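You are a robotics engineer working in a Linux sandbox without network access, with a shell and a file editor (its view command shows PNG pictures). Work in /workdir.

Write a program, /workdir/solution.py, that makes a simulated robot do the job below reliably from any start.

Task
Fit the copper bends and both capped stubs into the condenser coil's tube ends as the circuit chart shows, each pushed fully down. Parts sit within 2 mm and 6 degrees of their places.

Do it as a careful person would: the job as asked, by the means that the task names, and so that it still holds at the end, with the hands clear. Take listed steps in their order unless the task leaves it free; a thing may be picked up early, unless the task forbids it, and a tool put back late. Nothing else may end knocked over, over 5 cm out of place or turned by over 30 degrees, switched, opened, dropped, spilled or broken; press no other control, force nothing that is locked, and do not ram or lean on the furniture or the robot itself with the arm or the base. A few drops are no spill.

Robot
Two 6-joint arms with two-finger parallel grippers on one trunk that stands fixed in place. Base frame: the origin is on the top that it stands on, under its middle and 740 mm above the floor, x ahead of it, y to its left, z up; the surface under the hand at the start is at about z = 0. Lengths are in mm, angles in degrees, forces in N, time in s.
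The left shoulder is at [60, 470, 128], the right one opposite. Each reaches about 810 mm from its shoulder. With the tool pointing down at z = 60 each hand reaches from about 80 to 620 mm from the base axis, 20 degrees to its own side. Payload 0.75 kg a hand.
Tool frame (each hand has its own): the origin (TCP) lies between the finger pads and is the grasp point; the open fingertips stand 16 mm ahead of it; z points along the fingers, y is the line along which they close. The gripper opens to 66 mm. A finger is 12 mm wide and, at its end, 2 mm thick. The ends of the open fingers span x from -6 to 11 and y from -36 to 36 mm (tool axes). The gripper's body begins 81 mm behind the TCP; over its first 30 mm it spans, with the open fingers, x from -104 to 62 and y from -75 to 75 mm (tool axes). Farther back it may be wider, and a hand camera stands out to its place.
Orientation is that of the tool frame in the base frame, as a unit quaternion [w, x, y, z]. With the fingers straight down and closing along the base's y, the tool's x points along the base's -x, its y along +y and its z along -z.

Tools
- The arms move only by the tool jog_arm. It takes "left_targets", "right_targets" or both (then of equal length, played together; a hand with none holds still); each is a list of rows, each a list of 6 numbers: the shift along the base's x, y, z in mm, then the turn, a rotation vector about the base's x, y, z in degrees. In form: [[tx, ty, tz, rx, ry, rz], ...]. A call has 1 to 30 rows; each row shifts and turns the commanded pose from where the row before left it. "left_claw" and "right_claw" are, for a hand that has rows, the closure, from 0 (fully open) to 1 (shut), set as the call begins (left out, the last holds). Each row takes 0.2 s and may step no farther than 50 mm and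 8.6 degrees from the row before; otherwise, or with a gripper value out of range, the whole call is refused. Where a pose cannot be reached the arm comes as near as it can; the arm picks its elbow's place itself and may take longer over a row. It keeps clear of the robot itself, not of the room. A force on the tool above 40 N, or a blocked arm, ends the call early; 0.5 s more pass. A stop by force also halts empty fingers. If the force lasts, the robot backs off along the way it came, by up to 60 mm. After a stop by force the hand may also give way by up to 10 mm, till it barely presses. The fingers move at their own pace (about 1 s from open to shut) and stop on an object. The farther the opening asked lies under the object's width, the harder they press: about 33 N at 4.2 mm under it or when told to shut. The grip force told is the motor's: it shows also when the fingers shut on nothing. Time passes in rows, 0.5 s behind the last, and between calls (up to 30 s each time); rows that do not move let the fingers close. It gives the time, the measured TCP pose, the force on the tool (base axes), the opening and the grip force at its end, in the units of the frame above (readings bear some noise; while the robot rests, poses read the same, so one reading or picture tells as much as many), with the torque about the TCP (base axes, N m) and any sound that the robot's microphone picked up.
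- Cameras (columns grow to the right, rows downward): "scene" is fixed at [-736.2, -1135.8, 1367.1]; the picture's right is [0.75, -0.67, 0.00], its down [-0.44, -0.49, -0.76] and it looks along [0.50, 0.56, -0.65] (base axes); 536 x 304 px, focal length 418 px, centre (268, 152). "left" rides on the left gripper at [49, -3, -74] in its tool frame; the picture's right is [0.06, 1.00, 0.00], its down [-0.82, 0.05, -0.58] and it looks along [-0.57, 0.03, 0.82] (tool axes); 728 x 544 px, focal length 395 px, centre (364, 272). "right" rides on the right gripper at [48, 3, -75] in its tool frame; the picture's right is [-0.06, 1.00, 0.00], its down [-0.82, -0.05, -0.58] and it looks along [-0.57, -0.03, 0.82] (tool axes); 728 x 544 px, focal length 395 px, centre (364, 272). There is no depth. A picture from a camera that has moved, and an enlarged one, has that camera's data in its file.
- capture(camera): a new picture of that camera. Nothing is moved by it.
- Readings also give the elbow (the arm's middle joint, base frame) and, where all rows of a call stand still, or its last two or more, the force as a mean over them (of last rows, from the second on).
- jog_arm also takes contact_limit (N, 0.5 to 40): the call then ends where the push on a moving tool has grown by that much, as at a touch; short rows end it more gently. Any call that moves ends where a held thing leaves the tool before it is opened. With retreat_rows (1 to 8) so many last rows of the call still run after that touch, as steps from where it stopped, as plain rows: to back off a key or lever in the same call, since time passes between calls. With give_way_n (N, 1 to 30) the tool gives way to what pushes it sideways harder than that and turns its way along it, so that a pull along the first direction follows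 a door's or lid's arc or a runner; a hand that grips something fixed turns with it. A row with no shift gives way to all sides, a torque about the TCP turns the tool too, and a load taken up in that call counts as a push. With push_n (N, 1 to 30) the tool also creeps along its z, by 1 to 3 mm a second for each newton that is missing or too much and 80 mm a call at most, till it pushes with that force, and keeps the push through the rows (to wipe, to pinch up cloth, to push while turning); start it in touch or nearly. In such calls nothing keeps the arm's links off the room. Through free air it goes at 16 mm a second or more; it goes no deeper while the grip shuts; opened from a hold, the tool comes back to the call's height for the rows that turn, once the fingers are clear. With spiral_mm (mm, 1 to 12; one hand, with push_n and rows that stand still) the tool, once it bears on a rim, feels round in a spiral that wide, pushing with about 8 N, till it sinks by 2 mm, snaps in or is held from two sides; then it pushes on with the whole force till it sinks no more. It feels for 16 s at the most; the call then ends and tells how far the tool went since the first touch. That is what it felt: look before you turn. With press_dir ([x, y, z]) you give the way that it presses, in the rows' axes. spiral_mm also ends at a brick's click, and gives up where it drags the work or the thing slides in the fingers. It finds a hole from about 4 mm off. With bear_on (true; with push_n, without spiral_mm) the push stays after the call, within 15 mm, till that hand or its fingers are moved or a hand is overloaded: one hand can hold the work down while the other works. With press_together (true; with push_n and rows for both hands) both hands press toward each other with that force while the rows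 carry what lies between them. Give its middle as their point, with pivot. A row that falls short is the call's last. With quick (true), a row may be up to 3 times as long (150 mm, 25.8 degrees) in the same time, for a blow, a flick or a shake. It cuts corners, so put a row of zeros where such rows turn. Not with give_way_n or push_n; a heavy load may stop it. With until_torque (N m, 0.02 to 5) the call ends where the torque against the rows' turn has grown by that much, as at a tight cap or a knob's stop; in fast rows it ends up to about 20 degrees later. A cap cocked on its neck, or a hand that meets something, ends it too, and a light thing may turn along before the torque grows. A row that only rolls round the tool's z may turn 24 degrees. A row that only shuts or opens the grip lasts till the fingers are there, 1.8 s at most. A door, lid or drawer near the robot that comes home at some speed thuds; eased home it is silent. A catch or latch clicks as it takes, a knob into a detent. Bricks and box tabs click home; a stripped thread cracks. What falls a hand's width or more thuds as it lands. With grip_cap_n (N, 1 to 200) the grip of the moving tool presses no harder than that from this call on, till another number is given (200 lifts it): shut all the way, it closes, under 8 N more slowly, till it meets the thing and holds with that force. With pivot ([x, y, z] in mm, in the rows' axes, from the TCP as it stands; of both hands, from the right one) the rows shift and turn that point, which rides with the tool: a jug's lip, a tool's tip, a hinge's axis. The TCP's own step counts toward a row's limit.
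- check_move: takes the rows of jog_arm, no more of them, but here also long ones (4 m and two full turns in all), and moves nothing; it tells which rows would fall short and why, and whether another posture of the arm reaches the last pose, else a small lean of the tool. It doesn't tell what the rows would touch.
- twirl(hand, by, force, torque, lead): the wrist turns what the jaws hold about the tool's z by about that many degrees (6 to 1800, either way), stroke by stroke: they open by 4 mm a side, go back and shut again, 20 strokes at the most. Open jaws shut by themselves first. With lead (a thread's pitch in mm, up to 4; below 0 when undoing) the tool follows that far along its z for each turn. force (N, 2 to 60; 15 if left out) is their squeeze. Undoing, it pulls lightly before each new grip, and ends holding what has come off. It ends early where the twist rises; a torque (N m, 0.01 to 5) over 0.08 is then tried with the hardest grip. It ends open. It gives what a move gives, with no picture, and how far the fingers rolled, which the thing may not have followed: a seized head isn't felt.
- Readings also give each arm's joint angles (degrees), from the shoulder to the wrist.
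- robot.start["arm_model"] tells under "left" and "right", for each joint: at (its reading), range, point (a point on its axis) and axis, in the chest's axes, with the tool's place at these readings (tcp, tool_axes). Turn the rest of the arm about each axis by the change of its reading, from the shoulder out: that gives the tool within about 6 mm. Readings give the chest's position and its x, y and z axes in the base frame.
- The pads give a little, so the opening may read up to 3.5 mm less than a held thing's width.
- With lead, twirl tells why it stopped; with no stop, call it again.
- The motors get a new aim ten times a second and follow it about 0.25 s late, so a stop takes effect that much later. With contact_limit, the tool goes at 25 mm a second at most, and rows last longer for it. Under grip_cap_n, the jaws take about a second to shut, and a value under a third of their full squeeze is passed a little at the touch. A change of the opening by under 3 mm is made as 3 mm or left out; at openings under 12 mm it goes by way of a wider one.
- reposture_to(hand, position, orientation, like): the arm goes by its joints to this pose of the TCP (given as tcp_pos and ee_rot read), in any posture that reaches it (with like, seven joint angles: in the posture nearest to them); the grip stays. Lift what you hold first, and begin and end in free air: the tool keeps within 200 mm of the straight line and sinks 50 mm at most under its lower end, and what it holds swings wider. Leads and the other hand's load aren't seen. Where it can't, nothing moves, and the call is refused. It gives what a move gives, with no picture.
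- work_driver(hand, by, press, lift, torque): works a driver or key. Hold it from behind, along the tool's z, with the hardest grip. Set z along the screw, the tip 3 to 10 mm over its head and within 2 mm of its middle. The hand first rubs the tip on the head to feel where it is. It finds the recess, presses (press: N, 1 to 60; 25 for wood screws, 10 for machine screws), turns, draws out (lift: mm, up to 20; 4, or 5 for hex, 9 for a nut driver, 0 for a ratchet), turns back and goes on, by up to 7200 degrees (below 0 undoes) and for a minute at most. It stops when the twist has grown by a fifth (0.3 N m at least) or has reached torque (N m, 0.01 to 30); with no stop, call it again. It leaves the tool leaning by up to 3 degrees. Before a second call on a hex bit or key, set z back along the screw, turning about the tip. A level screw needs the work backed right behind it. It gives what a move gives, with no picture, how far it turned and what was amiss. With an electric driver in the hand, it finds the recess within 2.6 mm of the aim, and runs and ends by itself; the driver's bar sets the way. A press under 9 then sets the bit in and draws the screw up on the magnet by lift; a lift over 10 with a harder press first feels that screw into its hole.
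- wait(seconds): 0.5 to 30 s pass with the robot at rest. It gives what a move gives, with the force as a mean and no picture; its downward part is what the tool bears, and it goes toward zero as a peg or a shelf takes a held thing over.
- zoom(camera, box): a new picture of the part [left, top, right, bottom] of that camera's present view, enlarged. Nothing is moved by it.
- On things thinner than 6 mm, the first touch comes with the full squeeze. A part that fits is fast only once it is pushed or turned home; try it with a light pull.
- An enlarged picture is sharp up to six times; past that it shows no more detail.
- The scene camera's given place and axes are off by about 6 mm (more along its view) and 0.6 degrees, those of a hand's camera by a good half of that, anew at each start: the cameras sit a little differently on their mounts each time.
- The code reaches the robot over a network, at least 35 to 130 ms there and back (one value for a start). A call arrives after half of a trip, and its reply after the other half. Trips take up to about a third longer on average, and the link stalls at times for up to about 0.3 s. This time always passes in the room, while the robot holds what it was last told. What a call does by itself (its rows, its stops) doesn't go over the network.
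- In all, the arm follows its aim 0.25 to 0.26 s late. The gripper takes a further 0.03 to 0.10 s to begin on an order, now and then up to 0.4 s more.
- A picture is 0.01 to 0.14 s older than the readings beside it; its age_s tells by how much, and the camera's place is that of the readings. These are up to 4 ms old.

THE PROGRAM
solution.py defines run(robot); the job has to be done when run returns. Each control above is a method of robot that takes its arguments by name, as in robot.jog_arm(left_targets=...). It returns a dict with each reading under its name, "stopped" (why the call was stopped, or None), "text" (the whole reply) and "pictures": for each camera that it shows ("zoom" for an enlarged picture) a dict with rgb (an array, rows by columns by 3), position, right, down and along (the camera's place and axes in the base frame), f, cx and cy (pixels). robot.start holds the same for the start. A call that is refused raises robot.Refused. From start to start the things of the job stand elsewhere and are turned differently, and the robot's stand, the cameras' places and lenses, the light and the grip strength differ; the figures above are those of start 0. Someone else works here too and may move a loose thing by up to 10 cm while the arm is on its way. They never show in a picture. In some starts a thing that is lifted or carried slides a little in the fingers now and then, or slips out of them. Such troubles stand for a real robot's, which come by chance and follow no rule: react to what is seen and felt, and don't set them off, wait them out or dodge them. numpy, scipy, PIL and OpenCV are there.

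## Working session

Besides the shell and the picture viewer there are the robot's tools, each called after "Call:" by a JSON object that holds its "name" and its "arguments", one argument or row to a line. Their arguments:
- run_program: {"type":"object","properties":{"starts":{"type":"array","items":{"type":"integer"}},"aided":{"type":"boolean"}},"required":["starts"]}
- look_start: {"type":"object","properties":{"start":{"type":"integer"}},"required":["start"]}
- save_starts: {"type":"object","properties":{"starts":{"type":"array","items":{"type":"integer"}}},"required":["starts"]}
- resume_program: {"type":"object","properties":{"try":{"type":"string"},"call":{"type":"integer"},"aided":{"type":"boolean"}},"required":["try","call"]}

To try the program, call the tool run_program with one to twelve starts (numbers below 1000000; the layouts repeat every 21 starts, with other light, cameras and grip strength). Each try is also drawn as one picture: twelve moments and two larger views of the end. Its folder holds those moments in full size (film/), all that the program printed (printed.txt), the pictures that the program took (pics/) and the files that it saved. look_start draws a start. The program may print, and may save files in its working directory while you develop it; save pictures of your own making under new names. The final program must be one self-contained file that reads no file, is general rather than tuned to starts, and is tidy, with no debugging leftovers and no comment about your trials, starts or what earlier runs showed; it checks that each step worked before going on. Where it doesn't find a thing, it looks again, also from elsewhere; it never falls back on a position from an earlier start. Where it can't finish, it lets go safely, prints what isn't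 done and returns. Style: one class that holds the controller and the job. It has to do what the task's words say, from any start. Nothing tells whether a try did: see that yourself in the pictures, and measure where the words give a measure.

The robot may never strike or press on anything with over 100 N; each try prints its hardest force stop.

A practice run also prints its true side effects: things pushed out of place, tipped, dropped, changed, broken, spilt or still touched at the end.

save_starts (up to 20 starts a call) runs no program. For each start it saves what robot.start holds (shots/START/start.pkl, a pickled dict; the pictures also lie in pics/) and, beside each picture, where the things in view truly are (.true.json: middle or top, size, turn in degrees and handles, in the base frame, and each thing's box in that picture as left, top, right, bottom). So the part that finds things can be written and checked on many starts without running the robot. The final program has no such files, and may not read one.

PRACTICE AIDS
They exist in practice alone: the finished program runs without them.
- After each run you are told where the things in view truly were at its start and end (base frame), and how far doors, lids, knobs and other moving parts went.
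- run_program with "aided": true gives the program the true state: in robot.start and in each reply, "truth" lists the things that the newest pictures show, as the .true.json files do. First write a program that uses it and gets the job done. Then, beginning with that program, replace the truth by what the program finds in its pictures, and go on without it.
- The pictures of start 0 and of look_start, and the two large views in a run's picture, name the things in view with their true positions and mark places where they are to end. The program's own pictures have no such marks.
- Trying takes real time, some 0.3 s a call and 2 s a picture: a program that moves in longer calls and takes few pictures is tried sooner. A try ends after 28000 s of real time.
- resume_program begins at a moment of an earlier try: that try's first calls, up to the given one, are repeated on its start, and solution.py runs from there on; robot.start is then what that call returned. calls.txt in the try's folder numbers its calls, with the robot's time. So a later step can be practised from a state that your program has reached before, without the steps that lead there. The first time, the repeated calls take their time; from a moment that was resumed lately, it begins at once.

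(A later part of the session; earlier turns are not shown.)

```bash
cd /workdir && cat src/30_room.py
```

```text
# ---------------------------------------------------------------- keeping clear

def box_points(low, high, step):
    """Points all over the faces of a box."""
    axes = [np.linspace(a, b, int(np.ceil((b - a) / step)) + 1) for a, b in zip(low, high)]
    grid = np.stack(np.meshgrid(*axes), -1).reshape(-1, 3)
    return grid[((grid == low) | (grid == high)).any(1)]


def with_radius(points, radius):
    return np.c_[points, np.broadcast_to(radius, len(points))]


@lru_cache(None)
def gripper_balls(width):
    """The gripper at this opening as balls (x, y, z, radius) in the tool frame, the more padded the farther back."""
    finger = []
    for back in (0, 3, 7, 12, 18, 25, 33, 42, 52, 62, 76):
        flare = 0.38 * back if back < 70 else 14
        finger += [[x, width / 2 + y, FINGERTIP - back] for y in (0.11 * back, min(2.5 + 0.47 * back, 28))
                   for x in np.linspace(-2 - flare, 7.6 + flare, 3 + int(flare / 5))]
    rail = box_points((-18, -77, -104), (20, 77, -73), 16)
    housing = [[x, y, z, 10] for y in (-12, 12)
               for x, z in ((-101, -103), (-107, -120), (-82, -113), (-62, -124), (-100, -142), (-45, -138))]
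    balls = np.r_[with_radius(np.r_[finger, np.array(finger) * [1, -1, 1], rail], 0), housing,
                  [[51, 0, -87, 14], [32, 0, -92, 8], [0, 0, -130, 38], [0, 0, -165, 40], [0, 0, -200, 36]]]
    balls[:, 3] += 0.03 * np.linalg.norm(balls[:, :3] - [0, 0, FINGERTIP], axis=1)
    return balls


def moved(T, balls):
    return np.c_[apply(T, balls[:, :3]), balls[:, 3]]


def part_balls(part, T):
    return moved(T, with_radius(part.line, part.radii)[::2])


def box_distance(points, T, half):
    outside = abs((points - T[:3, 3]) @ T[:3, :3]) - half
    return np.linalg.norm(np.maximum(outside, 0), axis=1) + np.minimum(outside.max(1), 0)


def rod_distance(points, first, last, radius):
    along = np.subtract(last, first)
    share = np.clip((points - first) @ along / (along @ along), 0, 1)
    return np.linalg.norm(points - first - share[:, None] * along, axis=1) - radius


def fixtures(coil):
    """The boxes, rods and balls that stand fast: the coil with its clamps, trays and charts, and the robot's trunk."""
    foot = coil @ pose(-COIL_TOP * UP)
    boxes = [(pose([0, 0, 76.5]), (36, 218, 44.2)), (pose([0, 0, 69.3]), (25.3, 190, 69.2)),
             (pose([-140, 0, 3]), (12, 40, 4))]
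    rods, cups = [((0, 0, 0), (0, 0, 1), 56), ((0, 0, 0), (0, 0, 70), 38), ((0, 0, 70), (-165, 0, 520), 25),
                  ((-165, 0, 520), (-60, 0, 640), 60)], [[-115.5, -225, 11], [-115.5, -291, 11]]
    for side in (1, -1):
        boxes += [(pose([0, side * 235, 18]), (44, 28, 18)), (pose([0, side * 235, 40]), (18, 22, 8)),
                  (pose([-140, side * 170, 5]), (44, 135, 5)),
                  (pose([200, side * 457, 133]) @ turn(z=side * 107), (210, 97, 133))]
        cups += [[x, side * y, 11] for x in (-115.5, -164) for y in (51, 89, 135, 173)] + [[-164, side * 260, 11]]
    boxes = [(foot @ T, np.array(half)) for T, half in boxes]
    for side in (1, -1):
        boxes += [(pose([60, side * 470, 4]) @ turn(z=yaw), np.array([100, 42, 6])) for yaw in (0, 45, 90, 135)]
        boxes += [(pose([-85, side * 470, 28]), np.array([75, 55, 30]))]
        rods += [((60, side * 470, 0), (60, side * 470, 50), 74), ((60, side * 470, 50), (60, side * 470, 130), 55)]
    return Record(boxes=boxes, rods=rods, balls=with_radius(apply(foot, cups), 10.5))


def distance_to(room, points, balls=(), floor=True):
    """Distance from each point to the table, the fixtures and these further balls."""
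    middle = (points.max(0) + points.min(0))[None] / 2
    reach = np.linalg.norm(points - middle, axis=1).max() + 75
    distances = [points[:, 2]] * floor + [rod_distance(points, *rod) for rod in room.rods]
    distances += [box_distance(points, *box) for box in room.boxes if box_distance(middle, *box)[0] < reach]
    balls = np.r_[room.balls, np.reshape(balls, (-1, 4))]
    balls = balls[np.linalg.norm(balls[:, :3] - middle, axis=1) < reach]
    if len(balls):
        distances.append((cdist(points, balls[:, :3]) - balls[:, 3]).min(1))
    return np.min(distances, 0)


# ---------------------------------------------------------------- ways to hold the parts

def grasps_for(part):
    """Tool poses in the part's frame, the best first. With a straight one, the part can be pushed home."""
    grasps = []

    def add(point, attitude, bite, width, opening, cost, straight=False):
        for flip in (0, 180):
            tool = pose(point) @ attitude @ turn(z=flip) @ DOWN @ pose([-FINGER_MIDDLE, 0, bite - FINGERTIP])
            fingers = apply(tool, gripper_balls(opening)[:, :3])
            swept = np.concatenate([fingers - back * tool[:3, 2] for back in (0, 4, 8, 14)])
            if (cdist(swept, part.line) - part.radii).min() > 1.5:
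                grasps.append(Record(tool=tool, width=width, opening=opening, cost=cost, straight=straight,
                                     lean=angle_between(tool[:3, 2], -UP) * (abs(tool[2, 1]) < 0.1)))

    if not part.span:
        for yaw in range(0, 180, 30):
            for pitch in (0, 12, -12, 25, -25):
                add([0, 0, part.height - 9], turn(y=pitch, z=yaw), 13, 2 * CAP, 30, abs(pitch) / 12, True)
            for pitch in (53, -53, 90, -90):
                add([0, 0, part.height - 18], turn(y=pitch, z=yaw), 5, 2 * CAP, 28, 4, abs(pitch) < 60)
        return sorted(grasps, key=lambda grasp: grasp.cost)
    radius = part.span / 2
    leg = part.height - TUBE - radius
    for pitch, roll in itertools.product((0, 12, -12, 25, -25), repeat=2):
        add([0, 0, leg + radius], turn(x=roll, y=pitch), 11, 2 * TUBE, 26, np.hypot(pitch / 12, roll / 7),
            abs(roll) < 15)
    for lean in (0, 12, -12, 20, -20, 28, -28, 36, -36, 45, -45, 53, -53, 70, -70, 90, -90):
        across, bite = turn(x=lean) @ turn(z=90), 7 if abs(lean) < 40 else 4
        if part.span < 45:
            add([0, 0, 7 + bite], across, bite, part.span + 2 * TUBE, 62, 2.5)
        for side in (1, -1):
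            add([side * radius, 0, 13], across, bite, 2 * TUBE, 22, 4)
    spots = [pose(leg * UP) @ turn(y=angle) @ pose(radius * UP) for angle in (-80, -40, 0, 40, 80)]
    spots += [pose([side * radius, 0, 11]) @ turn(y=side * 90) for side in (1, -1)]
    for spot, roll, pitch in itertools.product(spots, range(-150, 180, 30), (0, 22, -22, 45, -45)):
        add(spot[:3, 3], pose(R=spot[:3, :3]) @ turn(x=roll, y=pitch), 4.5, 2 * TUBE, 22,
            4 + abs(pitch) / 30 + 0.5 * (roll % 90 > 0))
    return sorted(grasps, key=lambda grasp: grasp.cost)


BEND, CROSSOVER = u_tube("short bend", PITCH, 43.0), u_tube("crossover", 2 * ROW, 66.0)
RED_STUB, BLUE_STUB = stub("red"), stub("blue")
PARTS = (RED_STUB, BLUE_STUB, CROSSOVER, BEND)
for kind in PARTS:
    kind.resting, kind.grasps = resting_poses(kind), grasps_for(kind)
```

```bash
cd /workdir && cat src/40_core.py
```

```text
class CoilFitter:
    """Drives both arms and does the job."""

    def __init__(self, robot):
        self.robot = robot
        self.state = dict(robot.start)
        chest = np.array(self.state["chest position"])
        self.arm = {h: arm_of(self.state["arm_model"][h], chest) for h in HANDS}
        self.mount = {h: inv(self.reading(h)) @ self.camera_of(self.state["pictures"][h]) for h in HANDS}
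        self.lens = {h: Record(f=p["f"], centre=np.array([p["cx"], p["cy"]]) - 0.5, size=p["rgb"].shape[1::-1])
                     for h, p in self.state["pictures"].items()}
        self.mount_shift = {h: np.zeros(3) for h in HANDS}
        self.play = {h: np.zeros(6) for h in HANDS}
        self.flaws = {h: np.zeros(len(ARM_SPREAD)) for h in HANDS}
        self.coil = self.coil_guess = pose([280, 0, COIL_TOP])
        self.sightings, self.slots, self.loose = [], [], []
        self.room, self.out, self.dice = fixtures(self.coil), None, np.random.default_rng(0)
        self.doubt = np.diag(np.r_[ARM_SPREAD, ARM_SPREAD, COIL_SPREAD] ** 2)

    # ------------------------------------------------------------ readings and calibration

    def call(self, name, **arguments):
        reply = getattr(self.robot, name)(**arguments)
        self.state.update({key: value for key, value in reply.items() if key != "pictures"})
        return reply

    @staticmethod
    def camera_of(picture):
        u, _, v = np.linalg.svd(np.array([picture["right"], picture["down"], picture["along"]]).T)
        return pose(picture["position"], u @ v)

    def reading(self, hand):
        """The tool pose as the motors tell it."""
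        w, x, y, z = self.state[hand + "_ee_rot"]
        return pose(self.state[hand + "_tcp_pos"], Rotation.from_quat([x, y, z, w]).as_matrix())

    def joints(self, hand):
        return inverse(self.arm[hand], self.reading(hand))

    def true_pose(self, hand, q, flaws=None):
        """Where the tool really is at these joint readings."""
        flaws = self.flaws[hand] if flaws is None else flaws
        return shifted(forward(self.arm[hand], q + flaws[:6] + flaws[12:18] * q / 100)[0], flaws[18] * UP)

    def tool(self, hand):
        return self.true_pose(hand, self.joints(hand))

    def joints_for(self, hand, T):
        """The joint readings at which the tool really is at T."""
        flaws = self.flaws[hand]
        return (inverse(self.arm[hand], shifted(T, -flaws[18] * UP)) - flaws[:6]) / (1 + flaws[12:18] / 100)

    def eye(self, hand):
        """The hand camera's real pose in the tool frame."""
        return nudge(shifted(self.mount[hand], self.mount_shift[hand]), self.flaws[hand][6:12])

    def camera_model(self, hand, q):
        """The camera's pose at these joint readings, how it changes with each calibration value, and its scatter."""
        flaws = self.flaws[hand]
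        tool, points, axes = forward(self.arm[hand], q + flaws[:6] + flaws[12:18] * q / 100)
        camera, R = tool @ self.eye(hand), tool[:3, :3]
        by_joint = np.vstack([np.radians(np.cross(axes, camera[:3, 3] - points)).T, axes.T])
        jacobian, at = np.zeros((6, len(self.doubt))), HANDS.index(hand) * len(flaws)
        jacobian[:, at:at + len(flaws)] = np.c_[by_joint, np.kron(np.eye(2), R), by_joint * q / 100, np.eye(6)[2]]
        jacobian[:2, -3:-1] = -np.eye(2)
        jacobian[:, -1] = -np.r_[np.radians(np.cross(UP, camera[:3, 3] - self.coil[:3, 3])), UP]
        scatter = by_joint @ by_joint.T * 0.06 ** 2 + np.diag([0.25] * 3 + [0.08] * 3) ** 2
        return shifted(camera, flaws[18] * UP), jacobian, scatter

    def calibrate(self):
        """Fits both arms' flaws and the coil's place to all sightings of the coil."""
        prior = np.diag(1 / np.r_[ARM_SPREAD, ARM_SPREAD, COIL_SPREAD] ** 2)
        for _ in range(3):
            values = np.r_[self.flaws["left"], self.flaws["right"], gap(self.coil, self.coil_guess)[[0, 1, 5]]]
            normal, pull = prior.copy(), -prior @ values
            for seen in self.sightings:
                camera, jacobian, scatter = self.camera_model(seen.hand, seen.q)
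                error, weight = gap(self.coil @ seen.camera, camera), np.linalg.inv(seen.noise + scatter)
                if len(self.sightings) > 8 and seen is not self.sightings[-1]:
                    weight /= 1 + error @ weight @ error / 30
                normal += jacobian.T @ weight @ jacobian
                pull += jacobian.T @ weight @ error
            self.doubt = np.linalg.inv(normal)
            values += self.doubt @ pull
            self.flaws = dict(zip(HANDS, values[:-3].reshape(2, -1)))
            self.coil = nudge(self.coil_guess, np.r_[values[-3:-1], 0, 0, 0, values[-1]])
        self.room = fixtures(self.coil)

    # ------------------------------------------------------------ moving

    def jog(self, hand, path, rest=0, **options):
        """Takes the joints along a path of readings, making up for the play that friction gives them."""
        arm, before = self.arm[hand], self.joints(hand)
        aim, last, play, rows = before, before, self.play[hand], []
        for q in path:
            wanted = np.where(abs(q - last) > 0.04, np.sign(q - last) * JOINT_PLAY, play)
            following = aim + (q - last) + (wanted - play)
            rows.append(gap(forward(arm, following)[0], forward(arm, aim)[0]))
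            aim, last, play = following, q, wanted
        rows += [np.zeros(6)] * rest
        stopped = None
        for at in range(0, len(rows), 30):
            stopped = self.call("jog_arm", **{hand + "_targets": np.round(rows[at:at + 30], 4).tolist()},
                                **options)["stopped"]
            if stopped:
                break
        left = self.play[hand] + aim - self.joints(hand)
        self.play[hand] = np.zeros(6) if stopped else np.clip(left, -JOINT_PLAY, JOINT_PLAY)
        return stopped

    def straight(self, hand, T, step=20):
        """Joint readings along the straight way from the tool's pose to T."""
        start = self.tool(hand)
        twist = gap(T, start)
        count = int(np.ceil(max(np.linalg.norm(twist[:3]) / step, np.linalg.norm(twist[3:]) / 6, 1e-3)))
        return [self.joints_for(hand, nudge(start, twist * k / count)) for k in range(1, count + 1)]

    def swing(self, hand, first, last, step=32):
        """Joint readings along the even way from one posture to another."""
        arm, count = self.arm[hand], 8
        ways = [forward(arm, first + (last - first) * k / count)[0] for k in range(count + 1)]
        steps = np.array([gap(b, a) for a, b in zip(ways, ways[1:])]) * count
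        count = int(np.ceil(max(np.linalg.norm(steps[:, :3], axis=1).max() / step,
                                np.linalg.norm(steps[:, 3:], axis=1).max() / step * 4.6, 1e-3)))
        return [first + (last - first) * k / count for k in range(1, count + 1)]

    def posture(self, hand, T):
        """The joint readings for T if the arm can take them with ease, else None."""
        q, limits = self.joints_for(hand, T), self.arm[hand].limits
        easy = q[2] > 22 and q[4] > 20 and abs(q[3]) < 110
        return q if easy and (q > limits[:, 0] + 6).all() and (q < limits[:, 1] - 6).all() else None

    def things(self, skip=None):
        """The loose and the fitted parts as balls."""
        poses = [(item.part, item.pose) for item in self.loose if item is not skip]
        poses += [(slot.part, self.place_of(slot)) for slot in self.slots if slot.filled and slot is not skip]
        return np.concatenate([np.zeros((0, 4))] + [part_balls(*each) for each in poses])

    def arm_balls(self, hand, q, width):
        tool, (_, _, elbow, wrist, _, _), _ = forward(self.arm[hand], q + self.flaws[hand][:6])
        balls = moved(self.true_pose(hand, q), gripper_balls(width))
        return np.r_[balls, with_radius(np.linspace(elbow, wrist, 8), 36)], elbow

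    def clearance(self, hand, q, width, things, held=None):
        """The least distance between the arm at these joint readings, with what it holds, and anything else."""
        balls, elbow = self.arm_balls(hand, q, width)
        own = rod_distance(balls[:-8, :3], self.arm[hand].shoulder, elbow, 34) - balls[:-8, 3]
        if held is not None:
            balls = np.r_[balls, part_balls(held.part, self.true_pose(hand, q) @ held.pose)]
        height = balls[:, 2] - balls[:, 3]
        height += 4 * ((balls[:, 3] < 0.5) & (height > 0.2))
        return min(own.min(), height.min(), (distance_to(self.room, balls[:, :3], things, False) - balls[:, 3]).min())

    def route(self, hand, goal, held):
        """Postures through which the arm can swing to the goal and stay clear of everything."""
        start, width, other = self.joints(hand), int(self.state[hand + "_width"]), without(HANDS, hand)[0]
        things = np.r_[self.things(held), self.arm_balls(other, self.joints(other), 66)[0][::3] + [0, 0, 0, 15]]
        ends = [(self.true_pose(hand, q), self.clearance(hand, q, width, things, held)) for q in (start, goal)]

        def clear(q):
            at = self.true_pose(hand, q)[:3, 3]
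            need = min([TRAVEL_ROOM] + [room - 2 + 0.1 * np.linalg.norm(at - T[:3, 3]) for T, room in ends])
            return self.clearance(hand, q, width, things, held) >= need

        nodes = [start, goal]
        for (T, _), q in zip(ends, (start, goal)):
            inward = unit((self.arm[hand].shoulder - T[:3, 3]) * [1, 1, 0])
            nodes += [self.posture(hand, shifted(T, rise * UP + pull * inward))
                      for rise, pull in ((50, 0), (110, 0), (190, 0), (110, 70), (220, 110), (150, -80))]
            nodes += [self.posture(hand, T @ pose(-90 * UP))]
            nodes += [np.r_[heading * SIDE[hand], -5, 85, 0, 100, q[5]] for heading in (-15, -50)]
        nodes = [q for q in nodes if q is not None]
        queue, done = [(0.0, [0])], set()
        while queue:
            length, way = heapq.heappop(queue)
            here = way[-1]
            if here in done or (here and not all(map(clear, self.swing(hand, nodes[way[-2]], nodes[here], 14)))):
                continue
            if here == 1:
                return [nodes[k] for k in way[1:]]
            done.add(here)
            for k in set(range(len(nodes))) - done:
                heapq.heappush(queue, (length + 8 + np.linalg.norm((nodes[k] - nodes[here]) * [2, 2, 2, 1, 1, 0.5]),
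                                       way + [k]))
        return None

    def travel(self, hand, T, held=None):
        """Takes the tool to T by a free way, the other arm parked first. Tells whether it got there."""
        other, goal = without(HANDS, hand)[0], self.joints_for(hand, T)
        if self.out is other:
            self.park(other)
        self.out = hand
        way = self.route(hand, goal, held)
        if way is None:
            return False
        path, last = [], self.joints(hand)
        for q in way:
            path += self.swing(hand, last, q) + [q]
            last = q
        if self.jog(hand, path, rest=1):
            return False
        miss = gap(self.tool(hand), T)
        return np.linalg.norm(miss[:3]) < 30 and np.linalg.norm(miss[3:]) < 10

    def park(self, hand):
        self.out = None
        parked = self.travel(hand, pose([250, SIDE[hand] * 420, 300]) @ DOWN)
        self.out = None
        return parked

    def settle(self, hand, T, point, within, tries=4):
        """Corrects the tool's pose till this point of the tool is so near its place sideways, and nearly so in height."""
        for _ in range(tries):
            miss = apply(self.tool(hand), point) - apply(T, point)
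            if np.linalg.norm(miss * [1, 1, 0.4]) < within:
                return True
            self.jog(hand, [self.joints_for(hand, T)], rest=1)
        return np.linalg.norm((apply(self.tool(hand), point) - apply(T, point)) * [1, 1, 0.4]) < 2 * within

    def grip(self, hand, width, **options):
        """Opens or shuts the fingers to this width."""
        self.call("jog_arm", **{hand + "_targets": [[0.0] * 6], hand + "_claw": float(np.clip(1 - width / 66, 0, 1))},
                  **options)

    # ------------------------------------------------------------ looking

    def look(self, hand, box=None):
        """A picture from a hand's camera, placed by the calibration."""
        if box is None:
            picture = self.call("capture", camera=hand)["pictures"][hand]
        else:
            picture = self.call("zoom", camera=hand, box=box)["pictures"]["zoom"]
        q = inverse(self.arm[hand], self.camera_of(picture) @ inv(self.mount[hand]))
        view = Record(hand=hand, q=q, rgb=picture["rgb"], colours=colours(picture["rgb"]), f=picture["f"],
                      centre=np.array([picture["cx"], picture["cy"]]) - 0.5, camera=self.camera_model(hand, q)[0])
        dark = (view.colours[..., 0] < 48) & (view.colours[..., 3] < COPPER)
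        view.free = cv2.dilate(cv2.erode(dark.astype(np.uint8), np.ones((9, 9))), np.ones((13, 13))) == 0
        return view

    def look_at(self, hand, points, border=20):
        """An enlarged picture that shows these points with so many mm around them."""
        view = Record(camera=self.tool(hand) @ self.eye(hand), f=self.lens[hand].f, centre=self.lens[hand].centre)
        pixels, size = project(view, points), np.array(self.lens[hand].size)
        half = np.ptp(pixels, axis=0) / 2 + border * view.f / max(depth(view, points).min(), 40)
        half = size / 2 * np.clip((2 * half / size).max(), 0.25, 0.9)
        middle = np.clip((pixels.max(0) + pixels.min(0)) / 2, half, size - half)
        return self.look(hand, [int(value) for value in np.r_[middle - half, middle + half]])

    def sight_fingers(self, hand, views):
        """Places the hand's camera by the open fingers, which stay dark in all of these views."""
        view = Record(camera=self.mount[hand], f=views[0].f, centre=views[0].centre)
        self.mount_shift[hand] = camera_shift(view, np.max([v.colours[..., 0] for v in views], 0))
        free = np.any([v.free for v in views], 0)
        self.lens[hand].open = cv2.erode(free.astype(np.uint8), np.ones((45, 45))) > 0

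    def match_grid(self, view, span):
        """Lays the grid of tube ends over the copper blobs of a view. Gives the coil's pose as seen, or None."""
        blobs, middles = blob_centres(copper_mask(view)), apply(self.coil, ENDS - 7 * UP)
        best, eye = (3, None), view.camera[:3, 3]
        if len(blobs) < 4:
            return None
        for rise in (-15, 0, 15):
            spots = on_level(view, blobs, middles[0, 2] + rise)[:, :2]
            for yaw in range(-9, 10, 3):
                T = nudge(self.coil, np.array([0, 0, rise, 0, 0, yaw]))
                grid = apply(T, ENDS - 7 * UP)
                for shift in (spots[:, None] - grid[:, :2]).reshape(-1, 2):
                    if (abs(shift) < span).all():
                        moved = grid + np.r_[shift, 0]
                        near = np.linalg.norm(moved[:, None, :2] - spots, axis=2).min(1)
                        shown = in_picture(view, moved, 20) & sample(view.free, project(view, moved))
                        score = np.exp(-0.5 * (near / 5) ** 2).sum() - (shown & (near > 14)).sum()
                        if score > best[0]:
                            best = (score, shifted(T, np.r_[shift, 0]))
        start, total = best[1], np.zeros(6)
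        if start is None:
            return None
        prior = np.diag(1 / np.array([15, 15, 15, 4, 4, 4]) ** 2)
        for scale in (4, 4, 4, 2, 2, 2):
            middles = apply(nudge(start, total, eye), ENDS - 7 * UP)
            pixels, size = project(view, middles), depth(view, middles)[:, None] / view.f
            errors = (blobs[np.linalg.norm(pixels[:, None] - blobs, axis=2).argmin(1)] - pixels) * size
            near = np.linalg.norm(errors, axis=1)
            weight = np.repeat((near < 12) * in_picture(view, middles, 15) / (1 + (near / scale) ** 2) / 2, 2)
            jacobian = np.array([((project(view, apply(nudge(start, total + d, eye), ENDS - 7 * UP)) - pixels)
                                  * size).ravel() / 0.01 for d in np.eye(6) * 0.01]).T
            total += np.linalg.solve(jacobian.T @ (jacobian * weight[:, None]) + prior,
                                     jacobian.T @ (weight * errors.ravel()) - prior @ total)
        return nudge(start, total, eye)

    def sight_coil(self, view, span=None, covers=(), ends=np.arange(20)):
        """Finds the coil in a view, places the view's camera by it and adds that to the calibration."""
        _, jacobian, scatter = self.camera_model(view.hand, view.q)
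        doubt = jacobian @ self.doubt @ jacobian.T + scatter
        start = self.coil if span is None else self.match_grid(view, span)
        if start is None:
            return False
        spread = np.linalg.inv(4 * doubt) if span is None else [10, 10, 10, 3, 3, 3]
        result = fit([view], lambda eye: coil_outline(eye, ends), start, spread, view.camera[:3, 3],
                     (3, 2, 1, 0.8), covers)
        if result is None or result.count < 40 or result.share < 0.45:
            return False
        camera = inv(result.pose) @ view.camera
        noise = np.linalg.inv(result.information + np.diag(1 / np.array([30, 30, 30, 10, 10, 10]) ** 2))
        error = gap(self.coil @ camera, view.camera)
        view.fit, view.chi = result, error @ np.linalg.solve(doubt + noise, error)
        if view.chi > 60:
            return False
        self.sightings.append(Record(hand=view.hand, q=view.q, camera=camera, noise=noise))
        self.calibrate()
        model = self.camera_model(view.hand, view.q)[0]
        view.camera = nudge(model, scatter @ np.linalg.solve(scatter + noise, gap(self.coil @ camera, model)))
        return True
```

```bash
cd /workdir && cat src/50_find.py src/60_plan.py
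```

```text
    # ------------------------------------------------------------ finding the parts

    def unobstructed(self, eye, points):
        """Which points can be seen from the eye with no fixture in the way."""
        way = points[:, None] + unit(eye - points)[:, None] * np.arange(12, 220, 14)[:, None]
        return (distance_to(self.room, way.reshape(-1, 3)).reshape(len(points), -1) > 0).all(1)

    def shows(self, view, points):
        return (in_picture(view, points) & sample(view.free, project(view, points))
                & self.unobstructed(view.camera[:3, 3], points))

    def evidence(self, view):
        """For each colour of the parts, a picture that is 1 where it shows, -1 where not, and 0 where that is open."""
        _, red_blue, red_green, warm = view.colours.transpose(2, 0, 1)
        red, size = (warm > 0.2) & (red_blue < 1.25 * red_green), 2 * int(view.f / 220) + 1
        masks = {"copper": (warm > COPPER) & ~red, "red": red, "blue": warm < BLUE}
        images = {colour: view.free * (2 * cv2.morphologyEx(mask.astype(np.float32), cv2.MORPH_CLOSE,
                                                            np.ones((size, size), np.uint8)) - 1)
                  for colour, mask in masks.items()}
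        fixed = [("copper", (-27, -192, -END_HEIGHT), (27, 192, 1)), ("blue", (-46, 205, -COIL_TOP), (46, 265, -100)),
                 ("blue", (-46, -265, -COIL_TOP), (46, -205, -100))]
        for colour, low, high in fixed:
            points = apply(self.coil, box_points(low, high, 20))
            points = points[depth(view, points) > 15]
            if len(points) > 2:
                cv2.fillConvexPoly(images[colour], cv2.convexHull(project(view, points).astype(np.int32)), 0)
        for slot in self.slots:
            if slot.filled:
                self.blank(view, slot.part, self.place_of(slot), images)
        return images

    @staticmethod
    def blank(view, part, T, images):
        """Wipes a part out of the pictures of evidence."""
        line = apply(T, part.line)
        if depth(view, line).min() > 15:
            thickness = int(2.8 * part.radii.max() * view.f / depth(view, line).mean())
            for image in images.values():
                cv2.polylines(image, [project(view, line).astype(np.int32)], False, 0, max(1, thickness))

    def on_floor(self, spot):
        """The point under a spot on the table or tray."""
        local = apply(inv(self.coil), spot)
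        return np.r_[spot[:2], 10.0 * (abs(local[0] + 140) < 50 and 30 < abs(local[1]) < 310)]

    def detect(self, view, part, images):
        """The loose parts of one kind that a view shows, with rough poses. They are wiped out of the evidence."""
        found, marks = [], images[part.colour[-1]]
        count, labels = cv2.connectedComponents((marks > 0).astype(np.uint8))
        for label in np.flatnonzero(np.bincount(labels.ravel()) > 40)[1:]:
            for _ in range(3):
                rows, columns = np.nonzero((labels == label) & (marks > 0))
                if len(rows) < 40:
                    break
                spot = on_level(view, [columns.mean(), rows.mean()], part.height * (0.6 if part.span else 0.8))
                area = len(rows) * (depth(view, spot) / view.f) ** 2
                if not (-300 < spot[0] < 520 and abs(spot[1]) < 640 and depth(view, spot) < 560
                        and angle_between(view.camera[:3, 3] - spot, UP) < 52
                        and max(120, 25 * (part.span - 30)) < area < (4000 if part.span else 800)):
                    break
                score, T = match_shape(view, images, part, self.on_floor(spot), part.resting)[0]
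                if score < 0.6 or distance_to(self.room, np.array([[*middle_of(part, T)[:2], 28]]))[0] < 3:
                    break
                found.append(Record(part=part, pose=T, quality=score * min(1, 250 / depth(view, spot)), failures=0))
                self.blank(view, part, T, images)
        return found

    def update_parts(self, view):
        """Brings the list of loose parts in line with a view."""
        images = self.evidence(view)
        coloured = np.max(list(images.values()), 0) >= 0
        for part in PARTS:
            found = self.detect(view, part, images)
            for item in [item for item in self.loose if item.part is part]:
                line = apply(item.pose, part.line[part.line[:, 2] > 13][::3])
                shown = self.shows(view, line) & (depth(view, line) < 480)
                matches = sample(coloured, project(view, line))[shown].mean() if shown.any() else 1
                near = [new for new in found
                        if np.linalg.norm((middle_of(part, new.pose) - middle_of(part, item.pose))[:2]) < 20]
                if near:
                    found = without(found, near[0])
                    if near[0].quality > item.quality or matches < 0.5:
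                        item.pose, item.quality = near[0].pose, near[0].quality
                elif shown.mean() > 0.5 and matches < 0.25:
                    self.loose = without(self.loose, item)
                elif part is not BEND:
                    self.blank(view, part, item.pose, images)
            self.loose += found

    def missing(self):
        """How many of the parts still to be fitted aren't on the list of loose ones."""
        return sum(max(0, sum(slot.part is part and not slot.filled for slot in self.slots)
                       - sum(item.part is part for item in self.loose)) for part in PARTS)

    def survey(self, looks=8):
        """Looks over the table, each time from where most of what is unseen shows, till all parts are found."""
        cells = np.stack(np.meshgrid(np.arange(-140, 440, 30), np.arange(-555, 560, 30), 25.0), -1).reshape(-1, 3)
        cells = cells[distance_to(self.room, cells) > 4]
        weights = 1 / (1 + (np.hypot((cells[:, 0] - 120) / 170, cells[:, 1] / 430)) ** 6)
        options, things = [], self.things()
        for hand, x, y, yaw in itertools.product(HANDS, (20, 130, 240, 340), (40, 160, 280, 400), range(0, 360, 60)):
            T = pose([x, y * SIDE[hand], 250] + self.dice.uniform(-20, 20, 3)) @ turn(y=15, z=yaw) @ DOWN
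            q = self.posture(hand, T)
            if q is not None and self.clearance(hand, q, 66, things) > TRAVEL_ROOM:
                view = Record(**vars(self.lens[hand]), camera=T @ self.eye(hand))
                view.rgb, rays = view.open, unit(view.camera[:3, 3] - cells)
                seen = in_picture(view, cells, 30) & sample(view.open, project(view, cells)) & (rays[:, 2] > 0.68)
                seen[seen] = self.unobstructed(view.camera[:3, 3], cells[seen]) if seen.any() else False
                options.append(Record(hand=hand, tool=T, seen=seen))
        for _ in range(looks):
            if not self.missing() or not options:
                return
            best = max(options, key=lambda option: weights[option.seen].sum() * (1 + 0.5 * (option.hand is self.out)))
            options = without(options, best)
            self.grip(best.hand, 66)
            if self.travel(best.hand, best.tool):
                self.update_parts(self.look(best.hand))
                weights[best.seen] *= 0.15

    def look_over(self, hand, points):
        """Takes a hand to where its camera shows these points well, and brings the list of parts in line."""
        things, start, options = self.things(), self.joints(hand), []
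        for height, lean, yaw in itertools.product((115, 165, 215), (0, 20, -15), range(0, 360, 30)):
            T = pose(points.mean(0)) @ turn(y=lean, z=yaw) @ DOWN @ pose([0.32 * height - 10, 0, -height])
            q = self.posture(hand, T)
            if q is not None:
                options.append((np.linalg.norm((q - start) * [1, 1, 1, 1, 1, 0.4]) + height / 2 + abs(lean)
                                + self.dice.uniform(0, 25), q, T))
        for _, q, T in sorted(options, key=lambda option: option[0]):
            if (self.clearance(hand, q, 66, things) > 15
                    and self.unobstructed((T @ self.eye(hand))[:3, 3], points).mean() > 0.9):
                self.grip(hand, 66)
                if not self.travel(hand, T):
                    return False
                self.update_parts(self.look(hand))
                return True
        return False

    def refine(self, view, part, T, spread, reaches=(3, 2, 1.2, 0.7), covers=()):
        return fit([view], lambda eye: part_outline(eye, part), T, spread, middle_of(part, T), reaches, covers)

    def inspect(self, item, hands):
        """Looks at a loose part from near by and finds its exact pose."""
        part = item.part
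        for hand in hands:
            if self.look_over(hand, apply(item.pose, part.line[part.line[:, 2] > 10][::4])):
                break
        else:
            return False
        if not any(other is item for other in self.loose):
            return False
        view = self.look_at(hand, apply(item.pose, part.line))
        images = self.evidence(view)
        guesses = match_shape(view, images, part, self.on_floor(middle_of(part, item.pose)), part.resting)
        best, tried, covers = None, [], self.things(item)
        for score, T in guesses:
            if score < guesses[0][0] - 0.2 or len(tried) == 4:
                break
            if all(angle_between(T[:3, 2], other[:3, 2]) > 12 for other in tried):
                tried.append(T)
                result = self.refine(view, part, T, [5, 5, 4, 8, 8, 8] if part.span else [5, 5, 0.7, 1, 1, 1],
                                     (5, 4, 3, 2, 1.2, 0.7), covers)
                if result and (best is None or result.count * result.share > best.count * best.share):
                    best = result
        if best is None or best.share < 0.5 or best.count < 30:
            item.quality *= 0.5
            return False
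        item.pose, item.quality = best.pose, 1 + best.share
        return True

    # ------------------------------------------------------------ planning

    def place_of(self, slot):
        """The pose of the part that sits fully down in a slot."""
        ends = ENDS[list(slot.ends)]
        along = ends[0] - ends[-1]
        return self.coil @ pose(ends.mean(0) - SEAT * UP) @ turn(z=np.degrees(np.arctan2(along[1], along[0])))

    def effort(self, hand, T, width, things):
        """How awkward it is to bring the tool to T and away again; infinite where it can't be done."""
        postures = []
        for way in (T, shifted(T, HOVER * UP), T @ pose(-HOVER * UP), T @ pose(-15 * UP)):
            postures.append(self.posture(hand, way))
            if postures[-1] is None:
                return np.inf
        room = np.inf
        for q in postures:
            room = min(room, self.clearance(hand, q, width, things))
            if room < 0:
                return np.inf
        return 3 * max(0, 1 - room / 6) ** 2 + max(0, 45 - postures[1][2]) / 10 + max(0, abs(postures[0][5]) - 140) / 20

    def seating(self, hand, slot, tool):
        """The effort and the pose of the easiest way to seat a part that the tool holds so (in the part's frame)."""
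        things, width = self.things(slot), 22 if slot.part.span else 26
        goals = [self.place_of(slot) @ turn(z=yaw) for yaw in slot.part.yaws]
        return min(((self.effort(hand, goal @ tool, width, things)
                     + 0.3 * (goal @ tool)[1, 0] * np.sign((goal[1, 3] - self.coil[1, 3])), goal) for goal in goals),
                   key=lambda option: option[0])

    def stages(self, item, slot):
        """Free places to set a part down for a better hold, with what it will cost to go on from each."""
        part, things, here = item.part, self.things(item), item.pose[:3, 3]
        grid = np.stack(np.meshgrid(np.arange(-340, 60, 22), np.arange(-396, 400, 22), -COIL_TOP), -1).reshape(-1, 3)
        spots = apply(self.coil, grid)
        room = distance_to(self.room, spots + 30 * UP, things, floor=False)
        spots = spots[room > 22][np.argsort((np.linalg.norm(spots - here, axis=1) / 8 - np.minimum(room, 60))[room > 22])]
        plain = [grasp for grasp in part.grasps if grasp.cost == 0]
        takers = [(hand, grasp) for hand in HANDS for grasp in plain if self.seating(hand, slot, grasp.tool)[0] < 4]
        raisers = [(hand, grasp) for hand in HANDS for grasp in part.grasps if 50 < grasp.lean < 60]
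        levels = [(6, turn(), takers), (14, turn(), list(itertools.product(HANDS, plain))),
                  (20, turn(x=90) @ pose([0, 7.2, -part.height / 2]), raisers)]
        return Record(spots=spots, things=things, levels=levels, part=part, known={})

    def staging(self, hand, stages, tool, opening, limit=np.inf):
        """The cost and the pose of the best way to set down a part that the tool holds so."""
        part, things = stages.part, stages.things
        for level, (cost, attitude, next_holds) in enumerate(stages.levels):
            best, good = (np.inf, None), 0
            flips = [attitude @ turn(z=yaw) for yaw in (0, 180)]
            flips = [T for T in flips if (moved(T @ tool, gripper_balls(opening)) @ [0, 0, 1, -1]).min() > 0]
            for (index, spot), yaw, T in itertools.product(enumerate(stages.spots), range(0, 360, 30), flips):
                if cost >= limit or good > 12 or best[0] < cost + 0.5:
                    break
                P = pose(spot) @ turn(z=yaw) @ T
                if self.posture(hand, P @ tool) is None:
                    continue
                if (level, index, yaw) not in stages.known:
                    line = apply(P, part.line[::3])
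                    free = distance_to(self.room, line, things, floor=False).min() > TUBE + 6
                    stages.known[level, index, yaw] = free and any(
                        self.effort(other, P @ grasp.tool, grasp.opening, things) < 2.2 for other, grasp in next_holds)
                if stages.known[level, index, yaw]:
                    effort = cost + self.effort(hand, P @ tool, opening, things)
                    good += effort < np.inf
                    best = (effort, P) if effort < best[0] else best
            if best[1] is not None:
                return best
        return np.inf, None

    def plan(self, item, slot):
        """The hand and the grasp that get a loose part into its slot, or nearer to it, most easily."""
        things, options = self.things(item), []
        for hand, grasp in itertools.product(HANDS, item.part.grasps):
            T = item.pose @ grasp.tool
            if T[2, 2] < -0.5:
                cost = grasp.cost + self.effort(hand, T, grasp.opening, things) - 0.5 * T[2, 2]
                options.append((cost + item.failures * self.dice.uniform(0, 1.5), hand, grasp))
        options = sorted([option for option in options if option[0] < np.inf], key=lambda option: option[0])
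        best, stages = (np.inf, None), None
        for cost, hand, grasp in options:
            if grasp.straight and cost < best[0]:
                total = cost + self.seating(hand, slot, grasp.tool)[0]
                best = (total, Record(hand=hand, grasp=grasp, direct=True)) if total < best[0] else best
        for cost, hand, grasp in options[:24]:
            if cost + 6 < best[0]:
                stages = stages or self.stages(item, slot)
                total = cost + self.staging(hand, stages, grasp.tool, grasp.opening, best[0] - cost)[0]
                best = (total, Record(hand=hand, grasp=grasp, direct=False)) if total < best[0] else best
        return best
```

```bash
cd /workdir; cat dev_base.py; cat e3.py; cat tplan.py; cat ld.py; cat mont.py
```

```text
import pickle, time, sys, traceback, builtins
np.set_printoptions(precision=2, suppress=True, linewidth=220)
_LOG = []
def say(*a):
    s = ' '.join(str(x) for x in a); _LOG.append(s)
class Dev(CoilFitter):
    def __init__(self, robot):
        self.n = 0; self.views = []; self.calls = []; self.start_truth = robot.start.get('truth')
        super().__init__(robot)
    def call(self, name, **kw):
        r = super().call(name, **kw); self.n += 1
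        self.calls.append((name, kw, {k: v for k, v in r.items() if k not in ('pictures', 'truth')}))
        if r.get('stopped'): say(self.n, 'STOP', r['stopped'][:150])
        return r
    def look(self, hand, *a, **k):
        v = super().look(hand, *a, **k); v.n = self.n; v.state = {k: x for k, x in self.state.items() if k not in ('pictures', 'arm_model', 'text')}
        self.views.append(v); return v
    def save(self):
        vs = []
        for v in self.views:
            d = {k: x for k, x in vars(v).items() if k not in ('rgb', 'colours', 'free', 'fit')}
            d['free'] = np.packbits(v.free); vs.append(d)
        keep = {k: x for k, x in vars(self).items() if k not in ('robot', 'views', 'state')}
        keep['state'] = {k: x for k, x in self.state.items() if k != 'pictures'}
        pickle.dump(dict(views=vs, me=keep), open('dev.pkl', 'wb'))
        open('log.txt', 'w').write('\n'.join(_LOG) + '\n')
def run(robot):
    me = Exp(robot)
    try: me.main()
    except Exception: say(traceback.format_exc()); print(traceback.format_exc()[-700:])
    me.save()
class Exp(Dev):
    def go(self,h,T,rest=2):
        self.jog(h,self.swing(h,self.joints(h),self.joints_for(h,T)),rest=rest)
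    def aim(self,h,eye,at,roll=0):
        z=unit(np.array(at,float)-eye); x=unit(np.cross(z,-UP if abs(z[2])<.95 else [1,0,0])); 
        C=pose(eye,np.array([x,np.cross(z,x),z]).T)@turn(z=roll)@turn(x=-22)
        return C@inv(self.eye(h))
    def zoom_at(self,h,X,k=3):
        v=Record(camera=self.tool(h)@self.eye(h),f=394.6,centre=np.array([364,272])); u=project(v,np.array(X,float)); w=np.array([364,272])/k
        u=np.clip(u,w,np.array([728,544])-w); return self.look(h,[int(a) for a in np.r_[u-w,u+w]])
    def cal(self):
        for h in HANDS: self.go(h,pose([240,SIDE[h]*400,320])@DOWN)
        for h in HANDS:
            s=SIDE[h]
            for k,(p,yaw,pitch) in enumerate([((-25,150,290),0,0),((-20,90,215),0,0),((0,130,200),-90,0),((20,60,210),-170,-10),((0,20,200),70,0),((-40,170,230),-50,10)]):
                c=self.coil[:3,3]
                self.go(h,pose([c[0]+p[0],c[1]+s*p[1],p[2]])@turn(z=s*yaw)@turn(y=pitch)@DOWN if k!=4 else pose([c[0],c[1]+s*40,200])@turn(z=s*70)@DOWN)
                v=self.look(h); ok=self.sight_coil(v,span=(np.array([70,130]) if not self.sightings else 45) if k==0 else 18 if k<3 else None)
                say(h,k,ok,getattr(v,'chi',None),v.fit.count if hasattr(v,'fit') else None,round(v.fit.share,2) if hasattr(v,'fit') else None,self.coil[:3,3],self.flaws[h][:12],self.flaws[h][18])
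            self.go(h,pose([240,s*250,300])@DOWN); self.go(h,pose([240,s*400,320])@DOWN)
    def main(self):
        self.cal(); rng=np.random.default_rng(0); h='left'
        for base in ([280,150,200],[280,20,200]):
            T=pose(base)@turn(z=-60)@DOWN; self.go(h,T)
            for k in range(8):
                T=nudge(T,np.r_[rng.normal(size=2)*2,-2 if k%2 else 0,0,0,0]); es=[]
                for it in range(3):
                    q0=self.joints(h); qt=self.joints_for(h,T); self.jog(h,[qt],rest=1); es.append(gap(self.tool(h),T)[:3].round(1))
                    if it==0: jj=(qt-q0,self.joints(h)-qt)
                say(es[0],es[1],es[2],'want',jj[0],'err',jj[1])
        # pictures of the left gripper by the right camera
        self.go('right',self.aim('right',[250,-250,330],[250,100,290],180))
        for yaw,w in ((-90,66),(0,66),(-90,13),(-180,13)):
            self.grip('left',w); self.go('left',pose([250,100,230])@turn(z=yaw)@DOWN); self.zoom_at('right',[250,100,290],2.4); self.look('left')
        self.go('left',pose([240,400,320])@DOWN)
        self.go('right',self.aim('right',[280,-200,330],[0,0,200],180)); self.look('right')
        self.go('right',self.aim('right',[200,-100,300],[60,470,100],180)); self.zoom_at('right',[60,470,100],2.5)
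        self.go('right',pose([240,-400,320])@DOWN); self.grip('right',66); self.grip('left',66)
        for t in self.start_truth:
            if 'chart' in t['name'] or 'leaflet' in t['name']: continue
            c=np.array(t['centre']); h='left' if c[1]>0 else 'right'
            if np.hypot(*c[:2])<200: continue
            T=pose(c*[1,1,0]+[-40,0,200])@DOWN; self.go(h,T); self.zoom_at(h,c,4)
            if 'short' not in t['name']:
                self.go(h,pose(c*[1,1,0]+[50,0,150])@turn(z=180*SIDE[h]*-.95)@turn(y=-5)@DOWN if 0 else pose(c*[1,1,0]+[-110,0,110])@turn(y=-25)@DOWN); self.zoom_at(h,c,2.5); self.go(h,T)
from ld import *
import time,sys,json
CH=[(10,1),(11,12),(2,3),(13,4),(5,15),(16,17),(7,8),(18,9)]
def world(s):
    class R: pass
    r=R(); r.start=pickle.load(open(f'shots/{s}/start.pkl','rb')); me=CoilFitter(r); tr={}
    for f in glob.glob(f'shots/{s}/**/*.true.json',recursive=True):
        j=json.load(open(f))
        for t in (j if isinstance(j,list) else j['things']): tr[t['name'],tuple(t['centre'])]=t
    tr=list(tr.values()); y0=[t['centre'][1]+258 for t in tr if 'crossover' in t['name']]+[t['centre'][1]-260 for t in tr if 'blue' in t['name']]
    me.coil=pose([279,y0[0],COIL_TOP]); me.room=fixtures(me.coil)
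    me.slots=[Record(part=BEND,ends=e,filled=False) for e in CH]+[Record(part=CROSSOVER,ends=(14,6),filled=False),Record(part=BLUE_STUB,ends=(0,),filled=False),Record(part=RED_STUB,ends=(19,),filled=False)]
    for t in tr:
        part=[p for p,k in ((BEND,'short'),(CROSSOVER,'crossover'),(BLUE_STUB,'blue'),(RED_STUB,'red')) if k in t['name']]
        if part:
            p=part[0]; c=np.array(t['centre'])+[0,0,.8*(t['tilt']>60)]
            T=pose(c)@(turn(x=t['tilt'],z=t['yaw']) if t['tilt']>45 else turn(y=t['tilt'],z=t['yaw']))@pose(-p.height/2*UP)
            me.loose.append(Record(part=p,pose=T,quality=1,failures=0))
    return me
def show(it): 
    T=it.pose; return f"{it.part.name[:5]}{middle_of(it.part,T).round().astype(int).tolist()}y{np.degrees(np.arctan2(T[1,0],T[0,0])):.0f}t{angle_between(T[:3,2],UP):.0f}"
if __name__=='__main__':
  for s in map(int,sys.argv[1:]):
    me=world(s); out=[]; t0=time.time()
    for slot in me.slots:
        for k in range(5):
            c=sorted([i for i in me.loose if i.part is slot.part],key=lambda i:-i.pose[1,3])
            if not c: break
            t=time.time()
            if k==0:
                n=max(1,sum(not x.filled and x.part is slot.part and (me.place_of(x)[1,3]>me.coil[1,3])==(me.place_of(slot)[1,3]>me.coil[1,3]) for x in me.slots)); best=None
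                for it in sorted(c[:n],key=lambda i:i.pose[0,3]):
                    r=me.plan(it,slot)
                    if best is None or r[0]<best[0][0]: best=(r,it)
                    if r[0]<4: break
                (cost,p),it=best
            else: cost,p=me.plan(it,slot)
            t=time.time()-t
            if p is None: out.append('NONE '+show(it)); me.loose=without(me.loose,it); break
            if cost>3 or t>4: out.append(f"{show(it)} {p.hand[0]} c{cost:.1f} g{p.grasp.cost:.1f} w{p.grasp.width:.0f} l{p.grasp.lean:.0f} {'D' if p.direct else 'S'} {t:.0f}s")
            if p.direct: me.loose=without(me.loose,it); break
            it.pose=me.staging(p.hand,me.stages(it,slot),p.grasp.tool,p.grasp.opening)[1]; out[-1]+=' ->'+show(it)
        slot.filled=True
    print(s,me.coil[1,3],round(time.time()-t0),'s\n   '+'\n   '.join(out),flush=True)
import pickle, glob, os, cv2, numpy as np
from core import *
from mont import mont
np.set_printoptions(precision=2, suppress=True, linewidth=200)
def load(run, only=None):
    d=pickle.load(open(f'runs/{run}/dev.pkl','rb'))
    fs=sorted(f for f in glob.glob(f'runs/{run}/pics/*.png') if not os.path.basename(f).startswith('000'))
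    fs.sort(key=lambda f:int(os.path.basename(f).split('_')[0]))
    fs=fs[-len(d['views']):] if len(fs)>len(d['views']) else fs
    vs=[]
    for k,(v,f) in enumerate(zip(d['views'],fs)):
        v=Record(**v); v.file=f; v.id=int(os.path.basename(f).split('_')[0])
        if only is None or k in only:
            v.rgb=cv2.imread(f)[...,::-1].copy(); v.colours=colours(v.rgb)
            v.free=np.unpackbits(v.free)[:v.rgb.shape[0]*v.rgb.shape[1]].reshape(v.rgb.shape[:2]).astype(bool)
        vs.append(v)
    return vs, Record(**d['me'])
def draw(v, pts, col=(0,255,0), im=None, k=1, r=1):
    im=cv2.resize(v.rgb[...,::-1],None,fx=k,fy=k,interpolation=cv2.INTER_CUBIC) if im is None else im
    for p in (project(v,pts) if pts.shape[1]==3 else pts):
        p=(p+.5)*k-.5
        if abs(p).max()<1e4: cv2.circle(im,(int(p[0]*16),int(p[1]*16)),int(r*16),col,-1,cv2.LINE_AA,4)
    return im
def rect(v,T,ext,k=10):
    """picture warped onto the xz-plane of T"""
    x,z=np.meshgrid(np.arange(ext[0],ext[1],1/k),np.arange(ext[3],ext[2],-1/k))
    p=project(v,apply(T,np.stack([x,0*x,z],-1))).astype(np.float32)
    im=cv2.remap(v.rgb[...,::-1].copy(),p[...,0],p[...,1],cv2.INTER_CUBIC)
    for a in range(int(np.ceil(ext[0]/10))*10,ext[1],10): cv2.line(im,(int((a-ext[0])*k),0),(int((a-ext[0])*k),im.shape[0]),(0,255,255),1)
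    for a in range(int(np.ceil(ext[2]/10))*10,ext[3],10): cv2.line(im,(0,int((ext[3]-a)*k)),(im.shape[1],int((ext[3]-a)*k)),(0,255,255),1)
    return im
import sys, cv2, numpy as np
def mont(files,out,cols=3,scale=1.0):
    ims=[cv2.imread(f) if isinstance(f,str) else f for f in files]
    if scale!=1: ims=[cv2.resize(i,None,fx=scale,fy=scale,interpolation=cv2.INTER_AREA if scale<1 else cv2.INTER_CUBIC) for i in ims]
    H=max(i.shape[0] for i in ims); W=max(i.shape[1] for i in ims)
    rows=(len(ims)+cols-1)//cols
    M=np.zeros((rows*H,cols*W,3),np.uint8)
    for k,i in enumerate(ims):
        i=i.copy()
        if isinstance(files[k],str): cv2.putText(i,files[k].split('/')[-1][:-4],(3,14),0,0.5,(0,255,255),1)
        M[k//cols*H:k//cols*H+i.shape[0],k%cols*W:k%cols*W+i.shape[1]]=i
    cv2.imwrite(out,M)
if __name__=='__main__':
    mont(sys.argv[4:],sys.argv[1],int(sys.argv[2]),float(sys.argv[3]))
def scatter(x,y,c=None,title='',W=260,H=200):
    im=np.full((H,W,3),255,np.uint8); x=np.asarray(x,float); y=np.asarray(y,float)
    cols=[(200,0,0),(0,150,0),(0,0,220),(160,0,160),(0,140,200),(120,120,0),(0,0,0),(120,120,120)]
    x0,x1,y0,y1=x.min(),x.max()+1e-9,y.min(),y.max()+1e-9
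    for i in range(len(x)):
        cv2.circle(im,(int(8+(x[i]-x0)/(x1-x0)*(W-16)),int(H-8-(y[i]-y0)/(y1-y0)*(H-30))),2,cols[c[i]%8] if c is not None else cols[0],-1)
    cv2.putText(im,f'{title} x[{x0:.1f},{x1:.1f}] y[{y0:.2f},{y1:.2f}]',(2,12),0,.38,(0,0,0),1); im[-1]=0; im[:,-1]=0
    return im
```

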